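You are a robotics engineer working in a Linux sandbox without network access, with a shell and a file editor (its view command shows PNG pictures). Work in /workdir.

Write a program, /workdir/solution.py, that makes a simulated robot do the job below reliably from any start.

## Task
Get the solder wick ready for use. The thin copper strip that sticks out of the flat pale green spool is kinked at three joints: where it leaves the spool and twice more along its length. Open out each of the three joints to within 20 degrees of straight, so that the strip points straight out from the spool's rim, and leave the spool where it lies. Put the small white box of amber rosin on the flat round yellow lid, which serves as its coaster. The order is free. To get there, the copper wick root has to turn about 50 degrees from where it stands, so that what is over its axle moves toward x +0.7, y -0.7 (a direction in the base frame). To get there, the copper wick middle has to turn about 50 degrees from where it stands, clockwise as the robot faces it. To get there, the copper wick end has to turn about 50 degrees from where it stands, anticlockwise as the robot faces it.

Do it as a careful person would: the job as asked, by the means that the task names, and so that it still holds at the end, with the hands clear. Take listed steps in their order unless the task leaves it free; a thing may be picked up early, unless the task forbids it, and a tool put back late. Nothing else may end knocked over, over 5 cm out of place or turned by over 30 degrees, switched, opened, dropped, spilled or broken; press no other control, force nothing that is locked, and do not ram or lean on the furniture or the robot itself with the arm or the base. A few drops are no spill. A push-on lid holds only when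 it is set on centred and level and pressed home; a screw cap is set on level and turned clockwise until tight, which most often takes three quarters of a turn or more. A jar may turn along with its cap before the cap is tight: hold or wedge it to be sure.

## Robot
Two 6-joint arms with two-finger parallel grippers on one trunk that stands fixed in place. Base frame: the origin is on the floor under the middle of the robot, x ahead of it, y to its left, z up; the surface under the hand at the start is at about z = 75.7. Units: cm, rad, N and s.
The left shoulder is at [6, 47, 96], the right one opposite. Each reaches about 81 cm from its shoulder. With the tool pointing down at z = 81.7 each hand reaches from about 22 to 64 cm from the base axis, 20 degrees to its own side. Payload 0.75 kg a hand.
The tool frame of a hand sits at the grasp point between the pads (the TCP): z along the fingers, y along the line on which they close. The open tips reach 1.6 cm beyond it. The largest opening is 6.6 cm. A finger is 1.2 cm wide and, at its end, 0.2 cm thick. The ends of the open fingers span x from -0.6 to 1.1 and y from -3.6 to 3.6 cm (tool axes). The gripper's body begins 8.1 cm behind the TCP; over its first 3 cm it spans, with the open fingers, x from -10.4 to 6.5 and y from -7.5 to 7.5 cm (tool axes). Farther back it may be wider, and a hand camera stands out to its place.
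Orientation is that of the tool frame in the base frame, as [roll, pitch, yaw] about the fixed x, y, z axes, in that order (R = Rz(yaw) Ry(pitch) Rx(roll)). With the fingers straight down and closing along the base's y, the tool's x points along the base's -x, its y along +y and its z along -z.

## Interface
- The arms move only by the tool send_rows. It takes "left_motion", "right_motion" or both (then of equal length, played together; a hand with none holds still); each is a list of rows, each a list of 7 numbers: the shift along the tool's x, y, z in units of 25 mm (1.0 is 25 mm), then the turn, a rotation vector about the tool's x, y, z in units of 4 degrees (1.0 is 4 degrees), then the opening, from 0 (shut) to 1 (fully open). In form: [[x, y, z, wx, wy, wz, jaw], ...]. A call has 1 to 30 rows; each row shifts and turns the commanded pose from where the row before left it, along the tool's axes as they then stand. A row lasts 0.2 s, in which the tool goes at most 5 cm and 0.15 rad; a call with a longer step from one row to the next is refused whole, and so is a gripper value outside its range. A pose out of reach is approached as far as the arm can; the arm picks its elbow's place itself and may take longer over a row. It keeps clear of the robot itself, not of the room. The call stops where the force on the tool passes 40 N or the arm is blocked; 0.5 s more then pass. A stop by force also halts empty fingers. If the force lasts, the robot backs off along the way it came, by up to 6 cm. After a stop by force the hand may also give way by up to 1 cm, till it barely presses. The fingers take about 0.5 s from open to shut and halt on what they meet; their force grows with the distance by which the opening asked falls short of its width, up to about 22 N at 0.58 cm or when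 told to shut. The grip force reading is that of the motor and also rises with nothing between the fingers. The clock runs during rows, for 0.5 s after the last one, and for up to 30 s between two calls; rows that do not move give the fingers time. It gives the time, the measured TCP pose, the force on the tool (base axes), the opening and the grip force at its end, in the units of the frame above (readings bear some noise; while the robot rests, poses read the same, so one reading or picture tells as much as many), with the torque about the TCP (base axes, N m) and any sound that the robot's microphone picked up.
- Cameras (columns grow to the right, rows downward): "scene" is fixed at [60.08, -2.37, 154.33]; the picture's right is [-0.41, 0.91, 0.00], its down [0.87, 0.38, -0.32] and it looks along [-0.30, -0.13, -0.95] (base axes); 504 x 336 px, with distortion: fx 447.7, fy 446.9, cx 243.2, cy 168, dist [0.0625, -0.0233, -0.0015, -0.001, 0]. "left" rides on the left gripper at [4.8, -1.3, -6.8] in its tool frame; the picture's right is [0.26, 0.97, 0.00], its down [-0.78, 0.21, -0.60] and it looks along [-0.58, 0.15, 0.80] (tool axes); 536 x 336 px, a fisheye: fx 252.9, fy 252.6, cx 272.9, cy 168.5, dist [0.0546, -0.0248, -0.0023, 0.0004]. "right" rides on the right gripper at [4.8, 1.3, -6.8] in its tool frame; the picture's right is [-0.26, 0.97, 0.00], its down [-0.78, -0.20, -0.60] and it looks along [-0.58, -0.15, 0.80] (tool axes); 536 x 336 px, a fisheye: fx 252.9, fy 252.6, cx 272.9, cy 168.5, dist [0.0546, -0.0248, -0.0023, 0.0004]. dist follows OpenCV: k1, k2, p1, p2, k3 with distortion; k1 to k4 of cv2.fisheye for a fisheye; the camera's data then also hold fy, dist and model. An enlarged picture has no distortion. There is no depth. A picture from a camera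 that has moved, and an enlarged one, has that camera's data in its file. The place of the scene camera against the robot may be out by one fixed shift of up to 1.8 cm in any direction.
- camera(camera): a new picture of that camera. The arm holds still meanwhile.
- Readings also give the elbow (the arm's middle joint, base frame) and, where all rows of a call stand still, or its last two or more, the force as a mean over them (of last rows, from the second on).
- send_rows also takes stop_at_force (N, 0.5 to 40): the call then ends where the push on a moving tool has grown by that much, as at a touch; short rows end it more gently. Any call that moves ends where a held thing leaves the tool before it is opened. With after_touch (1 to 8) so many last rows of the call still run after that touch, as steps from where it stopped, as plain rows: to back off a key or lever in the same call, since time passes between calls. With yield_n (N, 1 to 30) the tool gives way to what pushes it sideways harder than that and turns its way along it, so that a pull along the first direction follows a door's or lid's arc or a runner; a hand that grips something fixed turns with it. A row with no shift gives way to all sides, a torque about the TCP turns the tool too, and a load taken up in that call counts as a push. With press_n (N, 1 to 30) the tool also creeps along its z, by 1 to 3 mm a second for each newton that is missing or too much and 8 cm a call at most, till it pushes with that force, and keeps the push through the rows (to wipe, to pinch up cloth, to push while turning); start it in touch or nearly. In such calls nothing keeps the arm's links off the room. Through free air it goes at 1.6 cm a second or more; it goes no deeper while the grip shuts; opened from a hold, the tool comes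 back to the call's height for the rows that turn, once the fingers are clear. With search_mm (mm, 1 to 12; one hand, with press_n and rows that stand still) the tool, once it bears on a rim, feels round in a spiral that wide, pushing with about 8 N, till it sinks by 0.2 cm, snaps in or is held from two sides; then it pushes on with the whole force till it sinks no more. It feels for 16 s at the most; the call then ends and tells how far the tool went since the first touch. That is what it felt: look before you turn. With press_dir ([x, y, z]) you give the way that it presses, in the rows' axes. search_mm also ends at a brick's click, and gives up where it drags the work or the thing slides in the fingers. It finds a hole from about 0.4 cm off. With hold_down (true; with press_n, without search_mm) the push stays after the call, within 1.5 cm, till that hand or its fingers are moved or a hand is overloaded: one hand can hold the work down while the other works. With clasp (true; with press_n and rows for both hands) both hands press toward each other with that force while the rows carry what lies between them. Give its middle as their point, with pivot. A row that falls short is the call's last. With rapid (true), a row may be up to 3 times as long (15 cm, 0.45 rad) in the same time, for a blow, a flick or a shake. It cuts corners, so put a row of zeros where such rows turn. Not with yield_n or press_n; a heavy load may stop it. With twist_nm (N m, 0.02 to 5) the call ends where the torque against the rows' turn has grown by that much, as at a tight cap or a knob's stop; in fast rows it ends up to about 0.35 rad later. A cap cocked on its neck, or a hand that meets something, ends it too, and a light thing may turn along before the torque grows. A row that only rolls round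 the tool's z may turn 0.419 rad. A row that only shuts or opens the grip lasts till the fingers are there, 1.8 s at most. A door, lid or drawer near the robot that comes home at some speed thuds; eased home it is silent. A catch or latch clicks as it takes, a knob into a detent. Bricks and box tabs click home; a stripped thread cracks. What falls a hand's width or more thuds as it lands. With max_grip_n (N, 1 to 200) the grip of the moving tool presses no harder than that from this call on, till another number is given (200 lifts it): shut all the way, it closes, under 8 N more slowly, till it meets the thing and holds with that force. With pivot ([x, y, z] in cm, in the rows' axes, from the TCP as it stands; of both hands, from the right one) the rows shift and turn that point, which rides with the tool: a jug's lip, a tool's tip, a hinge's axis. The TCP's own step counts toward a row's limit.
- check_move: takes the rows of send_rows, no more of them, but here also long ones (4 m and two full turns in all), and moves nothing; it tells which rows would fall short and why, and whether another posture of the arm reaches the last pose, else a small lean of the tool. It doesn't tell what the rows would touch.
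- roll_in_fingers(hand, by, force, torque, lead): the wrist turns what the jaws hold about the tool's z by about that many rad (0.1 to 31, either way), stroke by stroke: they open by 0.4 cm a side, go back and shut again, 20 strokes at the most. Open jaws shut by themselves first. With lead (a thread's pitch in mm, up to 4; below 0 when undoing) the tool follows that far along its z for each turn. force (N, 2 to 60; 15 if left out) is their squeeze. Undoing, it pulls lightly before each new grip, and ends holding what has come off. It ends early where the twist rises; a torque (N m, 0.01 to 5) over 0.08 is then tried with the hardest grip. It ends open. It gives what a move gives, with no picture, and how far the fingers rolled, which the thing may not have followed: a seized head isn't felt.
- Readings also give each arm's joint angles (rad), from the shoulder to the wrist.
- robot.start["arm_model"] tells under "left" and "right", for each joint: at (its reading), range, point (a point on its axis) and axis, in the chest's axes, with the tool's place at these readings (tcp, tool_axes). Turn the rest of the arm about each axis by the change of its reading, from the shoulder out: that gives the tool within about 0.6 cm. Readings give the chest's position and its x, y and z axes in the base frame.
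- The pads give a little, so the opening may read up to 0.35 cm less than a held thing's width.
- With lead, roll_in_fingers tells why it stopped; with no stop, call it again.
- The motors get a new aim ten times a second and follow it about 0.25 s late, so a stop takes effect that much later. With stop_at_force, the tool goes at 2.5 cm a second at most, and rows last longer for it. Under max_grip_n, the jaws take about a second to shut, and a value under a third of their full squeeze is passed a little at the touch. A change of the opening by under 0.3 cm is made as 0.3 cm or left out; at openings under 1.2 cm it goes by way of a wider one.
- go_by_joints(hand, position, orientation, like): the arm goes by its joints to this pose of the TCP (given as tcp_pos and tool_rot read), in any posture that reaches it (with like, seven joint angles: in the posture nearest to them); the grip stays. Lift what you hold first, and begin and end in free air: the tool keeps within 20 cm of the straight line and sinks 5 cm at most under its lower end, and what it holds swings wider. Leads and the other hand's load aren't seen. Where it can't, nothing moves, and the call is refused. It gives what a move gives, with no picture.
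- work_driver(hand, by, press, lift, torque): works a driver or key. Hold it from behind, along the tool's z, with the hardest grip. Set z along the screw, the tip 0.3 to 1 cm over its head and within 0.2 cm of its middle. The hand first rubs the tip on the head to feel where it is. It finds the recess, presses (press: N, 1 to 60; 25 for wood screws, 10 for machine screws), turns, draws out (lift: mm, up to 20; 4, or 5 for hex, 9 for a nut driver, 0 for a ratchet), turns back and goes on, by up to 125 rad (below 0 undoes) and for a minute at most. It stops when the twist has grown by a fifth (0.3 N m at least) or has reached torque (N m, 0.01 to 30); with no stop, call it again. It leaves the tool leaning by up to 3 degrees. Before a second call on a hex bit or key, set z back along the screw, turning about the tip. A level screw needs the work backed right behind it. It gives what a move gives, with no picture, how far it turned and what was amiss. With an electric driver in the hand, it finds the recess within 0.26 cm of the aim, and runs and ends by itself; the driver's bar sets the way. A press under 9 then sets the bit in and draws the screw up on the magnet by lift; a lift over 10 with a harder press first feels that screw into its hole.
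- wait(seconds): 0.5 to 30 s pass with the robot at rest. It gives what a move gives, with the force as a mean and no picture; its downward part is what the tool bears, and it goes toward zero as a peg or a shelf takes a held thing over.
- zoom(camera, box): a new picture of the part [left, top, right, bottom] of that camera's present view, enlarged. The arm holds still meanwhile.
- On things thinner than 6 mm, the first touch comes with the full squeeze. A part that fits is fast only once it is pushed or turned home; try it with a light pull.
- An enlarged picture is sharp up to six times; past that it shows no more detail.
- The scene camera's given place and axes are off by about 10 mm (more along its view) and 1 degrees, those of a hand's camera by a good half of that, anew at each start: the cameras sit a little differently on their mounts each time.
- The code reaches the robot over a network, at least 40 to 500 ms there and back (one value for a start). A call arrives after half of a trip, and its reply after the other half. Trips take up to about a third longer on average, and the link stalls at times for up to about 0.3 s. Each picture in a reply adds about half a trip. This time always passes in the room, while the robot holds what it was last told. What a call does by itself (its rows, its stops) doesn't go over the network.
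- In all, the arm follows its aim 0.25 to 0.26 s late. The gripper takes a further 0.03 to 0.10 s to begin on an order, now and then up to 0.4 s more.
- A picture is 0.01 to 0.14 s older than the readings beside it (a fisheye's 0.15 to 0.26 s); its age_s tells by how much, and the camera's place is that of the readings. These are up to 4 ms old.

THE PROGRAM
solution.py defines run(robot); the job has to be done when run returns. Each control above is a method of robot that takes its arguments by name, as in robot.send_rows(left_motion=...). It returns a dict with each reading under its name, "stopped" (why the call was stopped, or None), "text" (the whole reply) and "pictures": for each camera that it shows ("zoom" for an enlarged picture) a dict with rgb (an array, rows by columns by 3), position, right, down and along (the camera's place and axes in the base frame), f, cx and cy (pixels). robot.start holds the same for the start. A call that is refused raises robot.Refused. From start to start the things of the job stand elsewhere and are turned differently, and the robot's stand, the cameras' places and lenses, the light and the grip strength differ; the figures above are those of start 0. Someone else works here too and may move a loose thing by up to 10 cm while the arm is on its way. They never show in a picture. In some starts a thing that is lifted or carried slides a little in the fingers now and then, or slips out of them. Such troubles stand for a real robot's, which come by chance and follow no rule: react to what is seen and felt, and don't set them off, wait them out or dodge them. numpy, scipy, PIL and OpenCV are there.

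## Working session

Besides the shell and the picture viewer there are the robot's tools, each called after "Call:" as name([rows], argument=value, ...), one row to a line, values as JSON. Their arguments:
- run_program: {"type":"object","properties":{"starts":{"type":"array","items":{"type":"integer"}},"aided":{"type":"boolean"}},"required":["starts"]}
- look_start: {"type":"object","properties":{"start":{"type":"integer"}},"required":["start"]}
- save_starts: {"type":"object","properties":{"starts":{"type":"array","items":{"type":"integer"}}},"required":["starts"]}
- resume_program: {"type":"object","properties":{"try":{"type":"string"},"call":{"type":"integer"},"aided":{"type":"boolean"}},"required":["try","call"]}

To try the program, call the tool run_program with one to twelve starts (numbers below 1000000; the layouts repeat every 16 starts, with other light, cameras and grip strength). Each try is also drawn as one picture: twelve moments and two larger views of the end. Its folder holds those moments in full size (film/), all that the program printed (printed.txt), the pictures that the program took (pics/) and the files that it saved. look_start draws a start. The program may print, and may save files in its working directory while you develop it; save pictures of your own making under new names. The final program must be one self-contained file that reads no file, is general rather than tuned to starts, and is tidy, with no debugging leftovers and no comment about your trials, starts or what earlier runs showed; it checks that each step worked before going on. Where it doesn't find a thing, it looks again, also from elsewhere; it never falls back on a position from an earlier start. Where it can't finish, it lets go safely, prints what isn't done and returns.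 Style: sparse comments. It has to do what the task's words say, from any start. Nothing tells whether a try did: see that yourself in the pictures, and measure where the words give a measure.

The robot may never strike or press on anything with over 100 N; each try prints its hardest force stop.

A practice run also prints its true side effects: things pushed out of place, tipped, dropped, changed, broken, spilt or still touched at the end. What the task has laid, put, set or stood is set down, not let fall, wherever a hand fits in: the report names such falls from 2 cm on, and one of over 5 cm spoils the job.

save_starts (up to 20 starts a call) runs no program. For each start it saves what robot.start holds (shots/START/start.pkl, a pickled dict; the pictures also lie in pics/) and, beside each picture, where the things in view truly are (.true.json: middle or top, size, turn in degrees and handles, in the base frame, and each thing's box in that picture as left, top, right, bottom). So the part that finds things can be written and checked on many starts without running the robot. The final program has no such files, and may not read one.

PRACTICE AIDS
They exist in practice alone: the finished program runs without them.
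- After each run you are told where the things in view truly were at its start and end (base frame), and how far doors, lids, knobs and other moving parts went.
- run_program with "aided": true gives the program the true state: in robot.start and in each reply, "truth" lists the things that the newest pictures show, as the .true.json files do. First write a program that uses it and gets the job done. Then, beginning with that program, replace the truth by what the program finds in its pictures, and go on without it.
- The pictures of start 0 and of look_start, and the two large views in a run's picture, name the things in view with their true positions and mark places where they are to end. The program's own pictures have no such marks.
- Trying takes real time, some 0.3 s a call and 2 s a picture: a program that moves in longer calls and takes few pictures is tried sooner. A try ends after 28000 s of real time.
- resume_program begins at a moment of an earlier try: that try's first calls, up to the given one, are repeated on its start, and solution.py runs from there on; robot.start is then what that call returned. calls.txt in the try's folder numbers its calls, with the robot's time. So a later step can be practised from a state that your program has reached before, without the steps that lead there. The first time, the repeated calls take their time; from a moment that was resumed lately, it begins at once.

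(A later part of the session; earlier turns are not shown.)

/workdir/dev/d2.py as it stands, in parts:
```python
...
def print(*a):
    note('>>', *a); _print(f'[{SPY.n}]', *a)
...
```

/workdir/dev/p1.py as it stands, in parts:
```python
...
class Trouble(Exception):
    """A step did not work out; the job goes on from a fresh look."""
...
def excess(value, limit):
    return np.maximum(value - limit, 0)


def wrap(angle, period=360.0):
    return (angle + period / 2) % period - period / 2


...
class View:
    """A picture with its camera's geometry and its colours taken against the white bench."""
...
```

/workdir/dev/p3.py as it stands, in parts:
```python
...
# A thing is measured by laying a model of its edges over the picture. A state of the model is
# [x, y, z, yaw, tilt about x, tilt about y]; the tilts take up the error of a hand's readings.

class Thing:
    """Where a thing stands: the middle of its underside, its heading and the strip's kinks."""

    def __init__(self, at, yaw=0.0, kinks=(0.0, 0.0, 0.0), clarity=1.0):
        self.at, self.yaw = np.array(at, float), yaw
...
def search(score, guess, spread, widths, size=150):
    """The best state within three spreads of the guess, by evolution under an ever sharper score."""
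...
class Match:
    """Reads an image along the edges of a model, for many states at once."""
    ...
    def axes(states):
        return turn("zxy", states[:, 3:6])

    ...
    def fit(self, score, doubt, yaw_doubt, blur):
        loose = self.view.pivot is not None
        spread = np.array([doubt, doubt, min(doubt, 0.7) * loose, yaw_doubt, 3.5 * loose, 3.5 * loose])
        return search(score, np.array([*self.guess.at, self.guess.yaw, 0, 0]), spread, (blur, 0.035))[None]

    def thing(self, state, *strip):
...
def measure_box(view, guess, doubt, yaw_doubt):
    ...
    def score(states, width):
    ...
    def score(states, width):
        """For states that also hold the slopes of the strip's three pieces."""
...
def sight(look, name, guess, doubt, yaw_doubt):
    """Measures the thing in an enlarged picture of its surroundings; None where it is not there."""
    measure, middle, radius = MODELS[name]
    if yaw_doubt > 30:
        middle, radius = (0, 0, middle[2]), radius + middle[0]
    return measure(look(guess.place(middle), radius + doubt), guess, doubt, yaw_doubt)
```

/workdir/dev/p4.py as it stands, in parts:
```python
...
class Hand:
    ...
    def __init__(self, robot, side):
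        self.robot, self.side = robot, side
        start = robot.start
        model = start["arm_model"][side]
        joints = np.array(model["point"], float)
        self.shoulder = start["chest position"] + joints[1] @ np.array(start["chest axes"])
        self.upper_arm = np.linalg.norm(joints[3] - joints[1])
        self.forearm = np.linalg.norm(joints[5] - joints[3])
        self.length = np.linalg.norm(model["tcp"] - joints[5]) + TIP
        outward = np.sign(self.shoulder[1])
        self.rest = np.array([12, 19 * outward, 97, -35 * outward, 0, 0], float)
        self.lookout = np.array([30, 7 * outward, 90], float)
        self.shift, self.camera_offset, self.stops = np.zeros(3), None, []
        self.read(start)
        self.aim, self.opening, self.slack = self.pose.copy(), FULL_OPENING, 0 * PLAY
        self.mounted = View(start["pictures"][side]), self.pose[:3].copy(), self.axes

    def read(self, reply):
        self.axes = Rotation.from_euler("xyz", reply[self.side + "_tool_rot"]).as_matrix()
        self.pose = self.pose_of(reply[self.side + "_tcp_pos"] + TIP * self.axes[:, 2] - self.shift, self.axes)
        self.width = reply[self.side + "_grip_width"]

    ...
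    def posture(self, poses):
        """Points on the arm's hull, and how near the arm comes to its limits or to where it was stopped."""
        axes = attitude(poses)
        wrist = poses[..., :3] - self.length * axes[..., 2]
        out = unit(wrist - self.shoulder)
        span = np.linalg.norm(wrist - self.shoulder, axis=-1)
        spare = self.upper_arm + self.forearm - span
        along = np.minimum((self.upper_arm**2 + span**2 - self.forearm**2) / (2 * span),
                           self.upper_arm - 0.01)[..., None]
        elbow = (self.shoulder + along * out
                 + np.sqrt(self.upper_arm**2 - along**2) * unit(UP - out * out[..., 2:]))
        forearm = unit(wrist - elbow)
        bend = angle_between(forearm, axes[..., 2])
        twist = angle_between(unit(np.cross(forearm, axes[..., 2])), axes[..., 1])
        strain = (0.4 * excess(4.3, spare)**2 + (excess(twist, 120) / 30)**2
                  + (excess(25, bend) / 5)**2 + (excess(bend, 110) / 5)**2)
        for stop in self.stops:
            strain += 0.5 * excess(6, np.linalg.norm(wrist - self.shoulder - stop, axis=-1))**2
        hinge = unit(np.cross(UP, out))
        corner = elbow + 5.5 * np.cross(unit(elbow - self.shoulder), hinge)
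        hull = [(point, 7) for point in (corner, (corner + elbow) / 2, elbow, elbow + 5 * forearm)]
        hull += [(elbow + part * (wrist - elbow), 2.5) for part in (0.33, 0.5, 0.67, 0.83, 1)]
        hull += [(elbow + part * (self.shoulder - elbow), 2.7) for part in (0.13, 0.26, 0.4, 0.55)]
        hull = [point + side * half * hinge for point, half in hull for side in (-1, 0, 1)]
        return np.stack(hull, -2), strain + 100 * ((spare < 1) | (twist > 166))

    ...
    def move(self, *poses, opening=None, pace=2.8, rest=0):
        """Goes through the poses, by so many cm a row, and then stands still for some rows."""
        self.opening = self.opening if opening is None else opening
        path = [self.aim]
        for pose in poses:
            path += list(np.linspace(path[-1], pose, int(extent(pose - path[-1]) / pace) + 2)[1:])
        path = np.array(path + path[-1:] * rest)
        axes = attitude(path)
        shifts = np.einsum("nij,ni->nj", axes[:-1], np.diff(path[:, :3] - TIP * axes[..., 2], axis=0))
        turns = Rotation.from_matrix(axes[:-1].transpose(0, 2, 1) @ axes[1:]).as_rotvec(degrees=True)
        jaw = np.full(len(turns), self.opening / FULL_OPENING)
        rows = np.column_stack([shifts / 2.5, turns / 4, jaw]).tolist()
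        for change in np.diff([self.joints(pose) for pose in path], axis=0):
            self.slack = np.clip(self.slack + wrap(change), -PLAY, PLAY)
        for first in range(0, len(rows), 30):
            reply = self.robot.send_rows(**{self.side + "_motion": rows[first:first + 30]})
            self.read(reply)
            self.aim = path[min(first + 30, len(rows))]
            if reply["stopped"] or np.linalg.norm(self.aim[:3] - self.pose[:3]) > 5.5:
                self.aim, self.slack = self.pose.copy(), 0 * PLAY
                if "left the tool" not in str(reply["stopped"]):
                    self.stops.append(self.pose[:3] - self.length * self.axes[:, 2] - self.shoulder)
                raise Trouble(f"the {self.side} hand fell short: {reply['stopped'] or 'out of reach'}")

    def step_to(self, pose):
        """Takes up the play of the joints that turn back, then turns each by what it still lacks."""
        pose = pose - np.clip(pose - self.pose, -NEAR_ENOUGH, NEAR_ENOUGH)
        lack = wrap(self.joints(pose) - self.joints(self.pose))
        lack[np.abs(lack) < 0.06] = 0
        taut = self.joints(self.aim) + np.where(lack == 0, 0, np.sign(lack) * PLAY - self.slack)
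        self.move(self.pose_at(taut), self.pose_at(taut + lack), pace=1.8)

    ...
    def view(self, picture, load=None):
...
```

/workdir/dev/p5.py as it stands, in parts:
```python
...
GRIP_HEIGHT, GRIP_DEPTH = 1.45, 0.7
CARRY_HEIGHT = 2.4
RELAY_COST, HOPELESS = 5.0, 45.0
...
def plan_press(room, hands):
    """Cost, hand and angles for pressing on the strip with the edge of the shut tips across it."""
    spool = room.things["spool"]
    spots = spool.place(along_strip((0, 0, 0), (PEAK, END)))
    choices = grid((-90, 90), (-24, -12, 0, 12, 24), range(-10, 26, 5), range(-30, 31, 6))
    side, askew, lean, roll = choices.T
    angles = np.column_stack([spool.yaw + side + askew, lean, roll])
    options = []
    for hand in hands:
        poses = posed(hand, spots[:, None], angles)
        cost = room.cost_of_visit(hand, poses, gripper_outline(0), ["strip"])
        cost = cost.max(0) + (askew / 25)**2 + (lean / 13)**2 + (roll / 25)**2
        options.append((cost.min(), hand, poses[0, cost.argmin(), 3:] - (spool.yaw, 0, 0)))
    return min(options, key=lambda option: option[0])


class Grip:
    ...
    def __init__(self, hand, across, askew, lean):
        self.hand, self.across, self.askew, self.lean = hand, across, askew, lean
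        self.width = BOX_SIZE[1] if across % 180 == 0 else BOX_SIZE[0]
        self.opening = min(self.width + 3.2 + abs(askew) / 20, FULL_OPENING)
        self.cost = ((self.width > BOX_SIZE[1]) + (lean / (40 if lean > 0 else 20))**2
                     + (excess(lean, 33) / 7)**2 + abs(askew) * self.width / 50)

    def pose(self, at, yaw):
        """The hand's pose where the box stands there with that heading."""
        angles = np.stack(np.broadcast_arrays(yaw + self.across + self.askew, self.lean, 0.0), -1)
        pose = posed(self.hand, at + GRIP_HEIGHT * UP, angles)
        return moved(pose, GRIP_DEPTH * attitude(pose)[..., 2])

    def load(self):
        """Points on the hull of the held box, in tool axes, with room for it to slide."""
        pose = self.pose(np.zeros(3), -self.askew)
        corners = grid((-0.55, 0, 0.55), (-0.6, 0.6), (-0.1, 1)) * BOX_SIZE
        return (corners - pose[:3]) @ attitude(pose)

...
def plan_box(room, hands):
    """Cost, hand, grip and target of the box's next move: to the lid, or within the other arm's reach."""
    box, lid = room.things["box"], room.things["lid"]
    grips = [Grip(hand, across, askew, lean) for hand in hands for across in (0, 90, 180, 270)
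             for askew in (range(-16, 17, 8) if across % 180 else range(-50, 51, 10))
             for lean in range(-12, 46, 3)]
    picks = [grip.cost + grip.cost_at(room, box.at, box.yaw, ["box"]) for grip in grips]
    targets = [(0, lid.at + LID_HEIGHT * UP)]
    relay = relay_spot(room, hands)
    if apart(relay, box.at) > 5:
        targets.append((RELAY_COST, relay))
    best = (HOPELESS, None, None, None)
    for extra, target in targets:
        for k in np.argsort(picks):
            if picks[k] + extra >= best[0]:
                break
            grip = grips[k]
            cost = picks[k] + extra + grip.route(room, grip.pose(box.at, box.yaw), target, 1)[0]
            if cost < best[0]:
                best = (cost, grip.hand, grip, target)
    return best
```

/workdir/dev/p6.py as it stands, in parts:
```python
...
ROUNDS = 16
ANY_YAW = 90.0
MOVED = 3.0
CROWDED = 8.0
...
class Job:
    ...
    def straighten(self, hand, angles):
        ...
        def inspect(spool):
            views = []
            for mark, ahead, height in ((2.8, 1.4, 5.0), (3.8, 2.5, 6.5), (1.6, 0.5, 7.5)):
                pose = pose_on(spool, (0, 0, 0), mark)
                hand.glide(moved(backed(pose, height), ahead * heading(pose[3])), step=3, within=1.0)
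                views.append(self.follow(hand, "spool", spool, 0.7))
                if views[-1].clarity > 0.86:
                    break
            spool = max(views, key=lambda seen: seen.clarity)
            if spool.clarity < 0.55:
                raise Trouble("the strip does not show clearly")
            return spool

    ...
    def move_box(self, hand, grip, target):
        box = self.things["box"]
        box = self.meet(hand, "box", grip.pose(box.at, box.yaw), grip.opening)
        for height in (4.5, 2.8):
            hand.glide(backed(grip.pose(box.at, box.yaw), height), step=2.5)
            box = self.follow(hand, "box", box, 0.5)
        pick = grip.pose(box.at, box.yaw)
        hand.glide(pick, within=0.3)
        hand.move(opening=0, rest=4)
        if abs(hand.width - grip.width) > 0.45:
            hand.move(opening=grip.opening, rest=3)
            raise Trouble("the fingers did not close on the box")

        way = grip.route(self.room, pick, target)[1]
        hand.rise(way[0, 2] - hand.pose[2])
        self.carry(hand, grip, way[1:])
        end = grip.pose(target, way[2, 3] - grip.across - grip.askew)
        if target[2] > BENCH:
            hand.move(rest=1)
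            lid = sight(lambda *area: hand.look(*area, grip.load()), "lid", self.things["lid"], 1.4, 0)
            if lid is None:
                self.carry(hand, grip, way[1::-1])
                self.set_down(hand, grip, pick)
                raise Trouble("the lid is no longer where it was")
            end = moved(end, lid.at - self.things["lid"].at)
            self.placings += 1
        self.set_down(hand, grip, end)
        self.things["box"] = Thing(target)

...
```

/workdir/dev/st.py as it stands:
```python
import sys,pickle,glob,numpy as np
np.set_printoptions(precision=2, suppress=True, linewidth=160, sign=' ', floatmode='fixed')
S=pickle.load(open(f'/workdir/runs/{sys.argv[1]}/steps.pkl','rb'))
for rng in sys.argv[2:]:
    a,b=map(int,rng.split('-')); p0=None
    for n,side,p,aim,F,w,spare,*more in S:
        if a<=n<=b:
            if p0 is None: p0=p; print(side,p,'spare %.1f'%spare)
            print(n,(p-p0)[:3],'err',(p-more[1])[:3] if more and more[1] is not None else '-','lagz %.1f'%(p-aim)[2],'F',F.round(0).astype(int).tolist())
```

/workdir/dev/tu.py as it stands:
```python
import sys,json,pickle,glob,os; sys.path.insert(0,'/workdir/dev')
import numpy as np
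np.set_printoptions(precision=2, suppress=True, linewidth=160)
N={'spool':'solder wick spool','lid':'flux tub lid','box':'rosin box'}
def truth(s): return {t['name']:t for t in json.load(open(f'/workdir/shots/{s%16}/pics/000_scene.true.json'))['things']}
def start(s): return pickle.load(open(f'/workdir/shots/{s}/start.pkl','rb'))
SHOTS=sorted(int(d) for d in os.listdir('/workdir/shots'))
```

View /tmp/a.png

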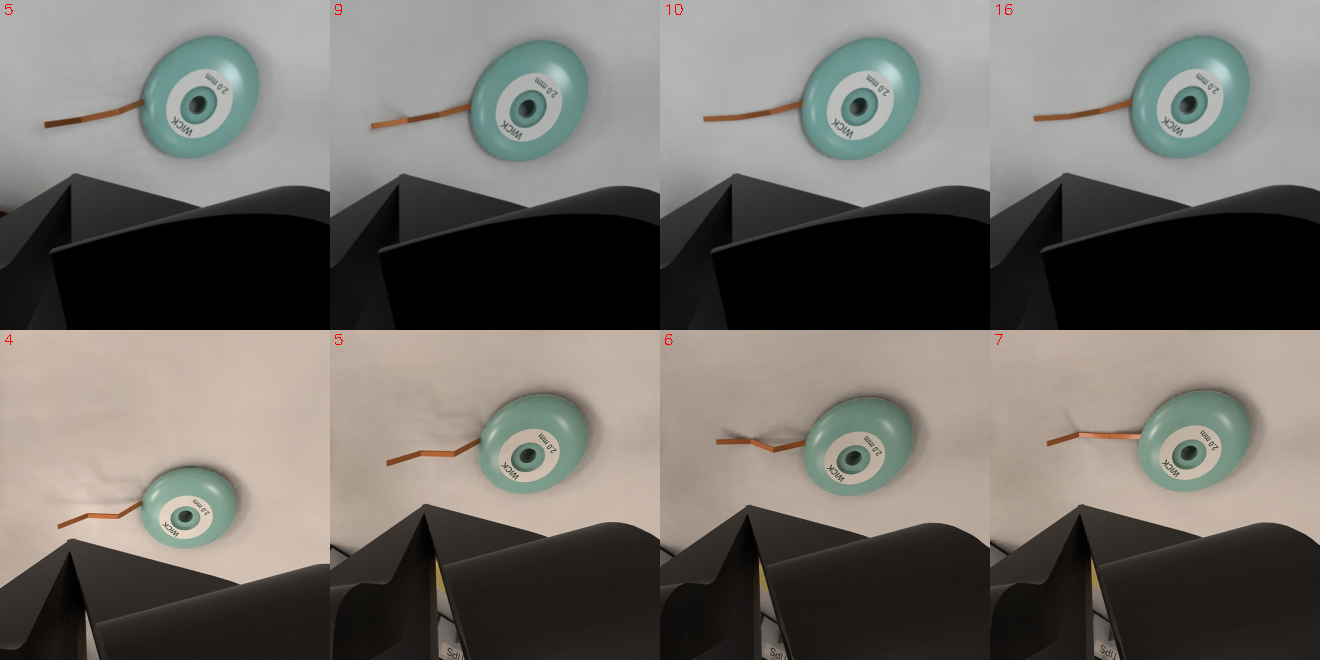

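```bash
cd /workdir/dev; grep -v "spool scene\|lid scene" ../runs/022_start122/trace.txt | cut -c1-130 | sed -n '1,22p;32,60p'; python3 st.py 022_start122 14-30; grep -v "spool scene\|lid scene" ../runs/022_start125/trace.txt | cut -c1-130 | sed -n '20,60p'
```

```text
  6 sight 2 box scene [ 49.33 -20.92  75.  ] 145
 13 sight 3 spool hand NONE
 14 choose 0.15 right [90.  0. -6.]
 16 sight 4 spool hand [0.34 1.38 0.03] 6 0.51 [ 51. -53.  28.] 
 16 align right [0.34 1.38 0.03] [0.34 1.38 0.03]
 21 sight 5 spool hand [ 0.31 -0.09 -0.16] 5 0.93 [ 51. -56.  57.] 
 23 STOP stopped in row 2 (right hand): the force on the tool passed its limit at 40 N (the readings are from after the stop); the
 23 >> Looking again: the right hand fell short: stopped in row 2 (right hand): the force on the tool passed its limit at 40 N (th
 26 STOP stopped in row 2 (right hand): the force on the tool passed its limit at 40 N (the readings are from after the stop); the
 26 >> Looking again: the right hand fell short: stopped in row 2 (right hand): the force on the tool passed its limit at 40 N (th
 35 sight 8 box scene [ 49.33 -20.92  75.  ] 145
 35 choose 0.96 right [102.   5. -18.]
 37 sight 9 spool hand [-0.23  0.6   0.47] 6 0.60 [ 53. -56.  34.] 
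 37 align right [-0.23  0.6   0.47] [0.11 1.98 0.5 ]
 41 sight 10 spool hand [ 0.38 -0.15 -0.07] 5 0.93 [ 55. -55.  53.] 
 48 glide [-0.05  0.05  0.2 ]
 62 touch_down [ 0.2   0.18 -0.4 ] lag 0.36 F [-6.0, -5.2, 4.1] w 0.00
 68 sight 11 spool hand [ 0.07 -0.14 -0.04] 2 0.96 [ 20. -52.  33.] 
 73 glide [ 0.11 -0.06 -0.03]
 83 touch_down [ 0.22  0.09 -0.35] lag 0.27 F [-4.4, -3.0, 3.2] w 0.00
 89 sight 12 spool hand [-0.11  0.08  0.04] 1 0.94 [-10.  11.  31.] 
 95 glide [-0.04  0.05  0.  ]
132 choose 5.27 right 2.00 180 0 15 [40.75 -1.95 75.  ]
134 sight 22 box hand [ 0.01 -0.95 -0.46] 5
134 align right [ 0.01 -0.95 -0.46] [1.13 1.72 0.43]
139 sight 23 box hand [-0.35 -0.2  -0.15] 1
142 sight 24 box hand [ 0.03 -0.01 -0.07] 0
148 glide [-0.05  0.05 -0.01]
149 grasp 1.94 [ 0.02  0.09 -0.04]
180 touch_down [ 0.14  0.15 -0.37] lag 0.21 F [-1.1, -1.2, 3.9] w 1.92
194 sight 27 box scene [41.64 -1.81 75.  ] 174
199 sight 28 spool hand [-1.38 -0.06  0.34] -1 0.68 [ -0. -10.  10.] 
199 align left [-1.38 -0.06  0.34] [-1.38 -0.06  0.34]
200 choose 0.99 left 2.00 180 0 33 [58.69  2.05 75.9 ]
202 sight 29 box hand [ 0.51  0.1  -0.84] -1
202 align left [ 0.51  0.1  -0.84] [-0.88  0.04 -0.51]
207 sight 30 box hand [-0.04  0.26  0.35] 1
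210 sight 31 box hand [ 0.07  0.06 -0.06] -1
215 glide [-0.11 -0.09 -0.02]
216 grasp 1.94 [ 0.01 -0.11 -0.05]
233 sight 32 lid hand [1.1  0.75 1.43] 0
245 touch_down [ 0.14 -0.17 -0.32] lag 1.04 F [6.9, -5.8, 6.3] w 1.92
257 sight 35 box scene [58.24  1.72 75.9 ] 142
257 >> The strip is straight and the box stands on the lid.
257 max force 22 [28.5 26.2 -3.2] spare 1.37
right [ 12.31 -18.72  96.68  34.58   0.52  -0.61] spare 24.0
14 [ 0.00  0.00  0.00] err - lagz -0.3 F [3, 14, 2]
15 [ 35.13   6.59 -12.23] err - lagz 0.4 F [-19, -17, -1]
17 [ 36.22   7.55 -13.79] err [-0.07 -0.29 -0.18] lagz 0.3 F [-20, -19, -1]
18 [ 37.44   8.99 -15.09] err [-0.00 -0.09 -0.11] lagz 0.2 F [-23, -22, 0]
19 [ 38.54  10.21 -16.42] err [-0.06 -0.12 -0.06] lagz 0.1 F [-26, -25, -1]
20 [ 38.57  10.26 -16.45] err - lagz 0.1 F [-25, -25, 0]
22 [ 38.53  10.21 -17.13] err [ 0.04  0.12 -0.07] lagz -2.0 F [28, 26, -3]
24 [ 38.44  10.04 -17.01] err [ 0.05  0.11  0.08] lagz -1.4 F [-6, -4, -6]
25 [ 38.46  10.01 -16.72] err [ 0.07  0.08 -0.38] lagz -1.7 F [27, 25, -4]
27 [ 38.42   9.96 -15.33] err [ 0.02  0.05 -0.22] lagz -1.7 F [-13, -11, -5]
28 [ 38.27   9.83 -14.94] err [-0.13 -0.08 -0.58] lagz -2.2 F [-8, -7, -8]
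29 [ 38.40   9.96 -14.04] err [ 0.00  0.04  0.32] lagz -1.9 F [-9, -9, -5]
30 [ 36.59   8.37 -13.30] err - lagz -2.2 F [23, 23, -1]
100 choose 7.77 right 2.00 0 -40 42 [56.17  2.74 75.9 ]
102 sight 14 box hand [ 1.77 -0.71 -1.02] 2
102 align right [ 1.77 -0.71 -1.02] [ 1.82  1.34 -0.56]
108 sight 15 box hand NONE
108 >> Looking again: the right camera lost the box
116 sight 18 box scene [ 54.75 -16.46  75.  ] 9
116 choose 8.09 right 2.00 0 -40 36 [44.49  3.54 75.  ]
118 sight 19 box hand [ 0.91 -0.56  0.1 ] 1
118 align right [ 0.91 -0.56  0.1 ] [ 2.73  0.78 -0.46]
123 sight 20 box hand NONE
123 >> Looking again: the right camera lost the box
131 sight 23 box scene [ 57.01 -16.12  75.  ] -171
131 choose 8.39 right 2.00 180 -30 39 [44.49  2.88 75.  ]
133 sight 24 box hand [-1.92  1.11  1.13] 1
133 align right [-1.92  1.11  1.13] [0.81 1.88 0.67]
137 sight 25 box hand [-0.13  0.12 -0.04] 0
140 sight 26 box hand [ 0.01 -0.    0.03] 0
145 glide [-0.14  0.12 -0.  ]
146 grasp 1.95 [ 0.03  0.17 -0.  ]
180 touch_down [ 0.08  0.18 -0.16] lag 0.33 F [-3.7, -7.9, 3.9] w 1.95
194 sight 29 box scene [46.09  2.75 75.  ] -168
199 sight 30 spool hand [-0.58  1.74 -0.14] -4 0.74 [-8.  6.  2.] 
199 align left [-0.58  1.74 -0.14] [-0.58  1.74 -0.14]
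200 choose 0.79 left 2.00 180 0 33 [56.17  2.74 75.9 ]
202 sight 31 box hand [ 0.8   1.   -0.05] -2
202 align left [ 0.8   1.   -0.05] [ 0.22  2.74 -0.18]
207 sight 32 box hand [ 0.06  0.38 -0.01] 0
210 sight 33 box hand [-0.03 -0.1   0.09] 1
216 glide [-0.12 -0.07  0.02]
217 grasp 1.97 [-0.03 -0.06  0.03]
230 sight 34 lid hand [0.17 0.3  0.16] 0
241 touch_down [ 0.14 -0.06 -0.09] lag 0.37 F [-19.1, 21.1, 5.0] w 1.97
254 sight 37 box scene [56.27  2.66 75.9 ] 174
254 >> The strip is straight and the box stands on the lid.
254 max force 245 [ 21.9 -21.8  -7.2] spare 5.05
```

```bash
cd /workdir/dev; grep "box scene" ../runs/022_start125/trace.txt | head -4; python3 t21.py 022_start125 "[2,13,14,15,18,19,23,24]"
```

```text
  6 sight 2 box scene [ 57.01 -16.12  75.  ] -171
100 sight 13 box scene [ 54.76 -16.46  75.  ] 9
116 sight 18 box scene [ 54.75 -16.46  75.  ] 9
131 sight 23 box scene [ 57.01 -16.12  75.  ] -171
2 6 box cam [ 62.26 -16.03 152.69] piv None state [   1.26    0.21    0.   -171.28    0.      0.  ] res [1.26 0.21 0.  ]
13 100 box cam [ 62.26 -16.03 152.69] piv None state [-0.99 -0.13  0.    8.62  0.    0.  ] res [-0.99 -0.13  0.  ]
14 102 box cam [41.66 -8.56 87.86] piv [ 48.63 -13.69  84.31] state [ 2.53 -1.15 -0.21  1.77 -2.48 -4.45] res [ 1.77 -0.71 -1.02]
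15 108 box cam [ 45.59 -10.23  83.93] piv [ 52.68 -15.24  80.38] state None res None
18 116 box cam [ 62.26 -16.03 152.69] piv None state [-1.   -0.12  0.    8.58  0.    0.  ] res [-1.   -0.12  0.  ]
19 118 box cam [42.69 -9.13 88.86] piv [ 49.35 -14.04  84.4 ] state [ 0.89 -0.65  0.12  1.39 -0.52  0.15] res [ 0.91 -0.56  0.1 ]
23 131 box cam [ 62.26 -16.03 152.69] piv None state [   1.27    0.21    0.   -171.13    0.      0.  ] res [1.27 0.21 0.  ]
24 133 box cam [ 43.02 -10.73  88.38] piv [ 50.66 -14.37  84.39] state [-1.75  0.75  1.25  1.22 -2.45 -1.18] res [-1.92  1.11  1.13]
```

View /tmp/a.png

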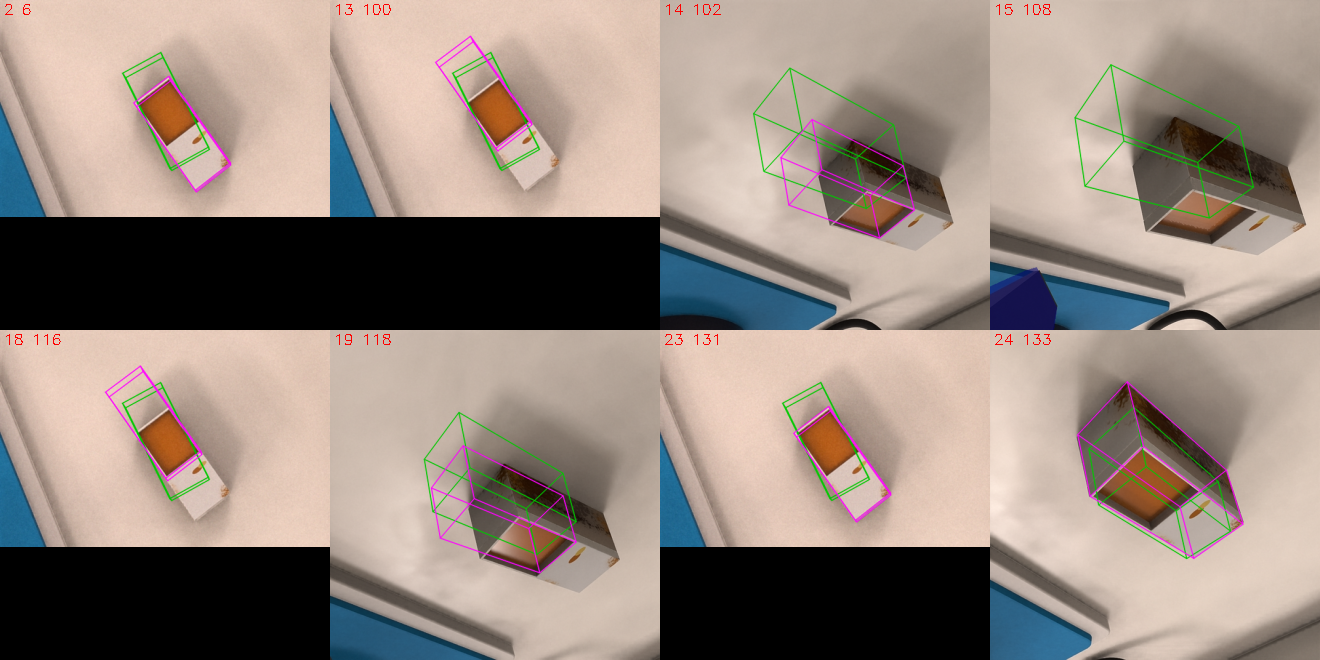

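```bash
cd /workdir/dev; cat > ed.py <<'E'
def edit(f,*pairs):
    s=open(f).read()
    for a,b in pairs:
        assert s.count(a)==1,(f,a,s.count(a)); s=s.replace(a,b)
    open(f,'w').write(s)
E
python3 - <<'E'
from ed import edit
edit('p3.py',
('''        loose = self.view.pivot is not None
        spread = np.array([doubt, doubt, min(doubt, 0.7) * loose, yaw_doubt, 3.5 * loose, 3.5 * loose])
        return search(score, np.array([*self.guess.at, self.guess.yaw, 0, 0]), spread, (blur, 0.035))[None]
''','''        """The best state near the guess; a yaw that is not known is sought quarter by quarter."""
        loose = self.view.pivot is not None
        spread = np.array([doubt, doubt, min(doubt, 0.7) * loose, min(yaw_doubt, 20), 3.5 * loose, 3.5 * loose])
        yaws = (0, 90, 180, 270) if yaw_doubt == ANY_YAW else (self.guess.yaw,)
        states = np.array([search(score, np.array([*self.guess.at, yaw, 0, 0]), spread, (blur, 0.035))
                           for yaw in yaws])
        return states[[np.argmax(score(states, 0.05))]]
'''),
('if yaw_doubt > 30:','if yaw_doubt == ANY_YAW:'),
('''take up the error of a hand's readings.

''','''take up the error of a hand's readings.

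ANY_YAW = 90.0


'''))
edit('p6.py',('ANY_YAW = 90.0\n',''),
('((2.8, 1.4, 5.0), (3.8, 2.5, 6.5), (1.6, 0.5, 7.5))','((2.8, 0.7, 5.0), (3.8, 1.6, 6.5), (1.6, 0.0, 7.5))'),
('''            hand.move(opening=grip.opening, rest=3)
            raise Trouble("the fingers did not''','''            hand.shun()
            hand.move(opening=grip.opening, rest=3)
            raise Trouble("the fingers did not'''))
edit('p4.py',
('''                    self.stops.append(self.pose[:3] - self.length * self.axes[:, 2] - self.shoulder)
''','''                    self.shun()
'''),
('''    def step_to(self, pose):''','''    def shun(self):
        """Makes later plans keep away from the arm's present posture."""
        self.shunned.append(self.pose[:3] - self.length * self.axes[:, 2] - self.shoulder)

    def step_to(self, pose):'''),
('self.stops = np','self.shunned = np'),
('''        for stop in self.stops:
            strain += 0.5 * excess(6, np.linalg.norm(wrist - self.shoulder - stop, axis=-1))**2''',
'''        for place in self.shunned:
            strain += 0.3 * excess(6, np.linalg.norm(wrist - self.shoulder - place, axis=-1))**2'''),
('to where it was stopped','to a shunned posture'),
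('0.4 * excess(4.3, spare)**2','0.2 * excess(5.5, spare)**2 + 0.5 * excess(3, spare)**2'))
edit('p5.py',('range(-10, 26, 5)','range(0, 26, 5)'),('(lean / 13)**2','((lean - 6) / 12)**2'),('CARRY_HEIGHT = 2.4','CARRY_HEIGHT = 2.9'),
('range(-50, 51, 10)','range(-40, 41, 10)'),('+ abs(askew) * self.width / 50)','+ abs(askew) * self.width / 60 + (askew / 35)**4)'))
E
cat > t22.py <<'E'
from t7 import *
import multiprocessing as mp
def one(a):
    run,i=a; d=pickle.load(open(run+'/log.pkl','rb'))[i]
    v=View(d['pic']); v.at=d['at']; v.pivot=d['pivot']; v.hidden=np.unpackbits(d['hidden'])[:v.hidden.size].reshape(v.hidden.shape)
    st={}; old=Match.fit; ss=search; S=[]
    def s2(score,*a,**k): r=ss(score,*a,**k); S.append(score(r[None],0.06)[0]); return r
    globals()['search']=s2
    import t7; t7.search=s2
    t=time.time(); r=measure_box(v,Thing(**d['guess']),d['doubt'],d['yaw_doubt']); t7.search=ss; globals()['search']=ss
    o=d['result']
    return run.split('/')[-1],i,'scene' if v.pivot is None else 'hand',np.sort(S)[::-1],None if r is None or o is None else wrap(r.yaw-o['yaw']),time.time()-t
if __name__=='__main__':
    jobs=[(r,i) for r in sorted(glob.glob(sys.argv[1])) for i,l in enumerate(pickle.load(open(r+'/log.pkl','rb'))) if l['name']=='box']
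    R=mp.Pool(2).map(one,jobs)
    sc=[r for r in R if r[2]=='scene']; print('scene',len(sc),'time %.1f'%np.mean([r[5] for r in sc]))
    for r in sorted(sc,key=lambda r:r[3][0]-r[3][1])[:8]: print(r[:5])
    print('lowest',np.sort([r[3][0] for r in sc])[:12]); print([r[:5] for r in sc if r[4] is None or abs(r[4])>8])
    h=sorted([r for r in R if r[2]=='hand'],key=lambda r:r[3][0]); print('hand',len(h),[(r[0][4:],r[1],round(r[3][0],2)) for r in h[:16]])
E
OMP_NUM_THREADS=1 python3 t22.py "/workdir/runs/02[02]_start*"
```

```text
scene 59 time 2.9
('020_start114', 2, 'scene', array([1.58, 1.58, 1.27, 1.02], dtype=float32), np.float64(-0.019831916709961206))
('020_start116', 11, 'scene', array([1.61, 1.61, 1.28, 1.27], dtype=float32), np.float64(-0.03055964251251453))
('022_start122', 35, 'scene', array([1.43, 1.43, 1.08, 1.08], dtype=float32), np.float64(-0.34114800947384083))
('020_start116', 2, 'scene', array([1.61, 1.61, 1.27, 1.27], dtype=float32), np.float64(0.0026413848771653647))
('020_start113', 18, 'scene', array([1.57, 1.57, 1.24, 1.24], dtype=float32), np.float64(-0.5145303862434218))
('020_start114', 18, 'scene', array([1.58, 1.58, 1.22, 1.22], dtype=float32), np.float64(-1.0480006145111247))
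('022_start118', 11, 'scene', array([1.61, 1.61, 1.27, 1.27], dtype=float32), np.float64(0.15375160068245464))
('022_start122', 8, 'scene', array([1.46, 1.46, 1.28, 1.27], dtype=float32), np.float64(0.01725393866149716))
lowest [1.35 1.43 1.43 1.43 1.43 1.45 1.46 1.47 1.47 1.47 1.48 1.48]
[('022_start125', 13, 'scene', array([1.49, 1.3 , 1.02, 0.96], dtype=float32), np.float64(178.84165111941513)), ('022_start125', 18, 'scene', array([1.49, 1.3 , 1.01, 0.95], dtype=float32), np.float64(179.73913136439978))]
hand 71 [('start122', 18, np.float32(0.75)), ('start115', 16, np.float32(0.91)), ('start125', 15, np.float32(1.11)), ('start125', 20, np.float32(1.12)), ('start125', 19, np.float32(1.18)), ('start118', 13, np.float32(1.23)), ('start125', 14, np.float32(1.24)), ('start116', 12, np.float32(1.24)), ('start122', 17, np.float32(1.27)), ('start120', 14, np.float32(1.33)), ('start114', 12, np.float32(1.34)), ('start116', 14, np.float32(1.36)), ('start119', 12, np.float32(1.36)), ('start116', 13, np.float32(1.36)), ('start125', 31, np.float32(1.37)), ('start120', 13, np.float32(1.38))]
```

```bash
cd /workdir/dev; ./mk.sh p1.py p2.py p3.py p4.py p5.py p6.py d2.py; python3 t4.py "range(16)" 2>&1 | sed 's/skew.*gap/gap/' | cut -c1-120 | head -30
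```

```text
1241 /workdir/solution.py
0 press 0.0 right [45.  5.  0.] | box 2.3 right w 2.0 lean 33 yaw 7->40 gap 5.0 up 2.9 1.3s
1 press 0.3 right [ 45.   5. -12.] | box 1.7 right w 2.0 lean 36 yaw 11->45 gap 6.6 up 2.9 1.3s
2 press 1.5 left [ 45.   5. -30.] | box 3.1 left w 4.8 lean 39 yaw -53->-60 gap 44.8 up 2.9 1.2s
3 press 1.3 right [ 57.  10. -18.] | box 1.7 left w 4.8 lean 30 yaw -57->-52 gap 37.0 up 2.9 2.2s
4 press 0.0 right [45.  5.  0.] | box 0.9 right w 2.0 lean 33 yaw -48->0 gap 11.8 up 2.9 2.2s
5 press 0.1 right [45.  5. -6.] | box 1.8 right w 4.8 lean 33 yaw -16->15 gap 6.1 up 2.9 1.4s
6 press 0.4 right [ 45.   5. -12.] | box 4.6 left w 2.0 lean 39 yaw -59->-22 gap 40.5 up 2.9 2.9s
7 press 0.4 right [ 45.   5. -12.] | box 4.1 right w 4.8 lean 36 yaw -49->15 gap 3.7 up 2.9 1.4s
8 press 0.0 right [45.  5.  0.] | box 4.0 right w 4.8 lean 39 yaw 12->22 gap 9.1 up 2.9 1.3s
9 press 0.6 left [-135.    5.   18.] | box 1.8 left w 4.8 lean 33 yaw -16->0 gap 33.3 up 2.9 1.3s
10 press 0.3 right [ 45.   5. -12.] | box 5.7 right w 2.0 lean 30 yaw -34->-0 gap 3.8 up 2.9 2.4s
    box 1.6 left w 2.0 lean 36 yaw -0->-38 gap 41.0 up 2.9 4.1s
11 press 0.4 right [ 45.   5. -12.] | box 4.4 right w 4.8 lean 39 yaw 11->45 gap 4.2 up 2.9 1.6s
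12 press 0.1 right [45.  5. -6.] | box 1.0 right w 2.0 lean 30 yaw -67->0 gap 11.1 up 2.9 2.4s
13 press 1.3 right [ 57.  10. -18.] | box 9.8 right w 2.0 lean 42 yaw -31->42 gap 4.4 up 2.9 1.5s
14 press 0.6 left [-135.    5.   18.] | box 1.0 left w 2.0 lean 33 yaw 11->-3 gap 30.1 up 2.9 1.4s
15 press 0.2 left [-135.    5.   12.] | box 4.2 left w 2.0 lean 42 yaw 4->3 gap 30.0 up 2.9 1.4s
```

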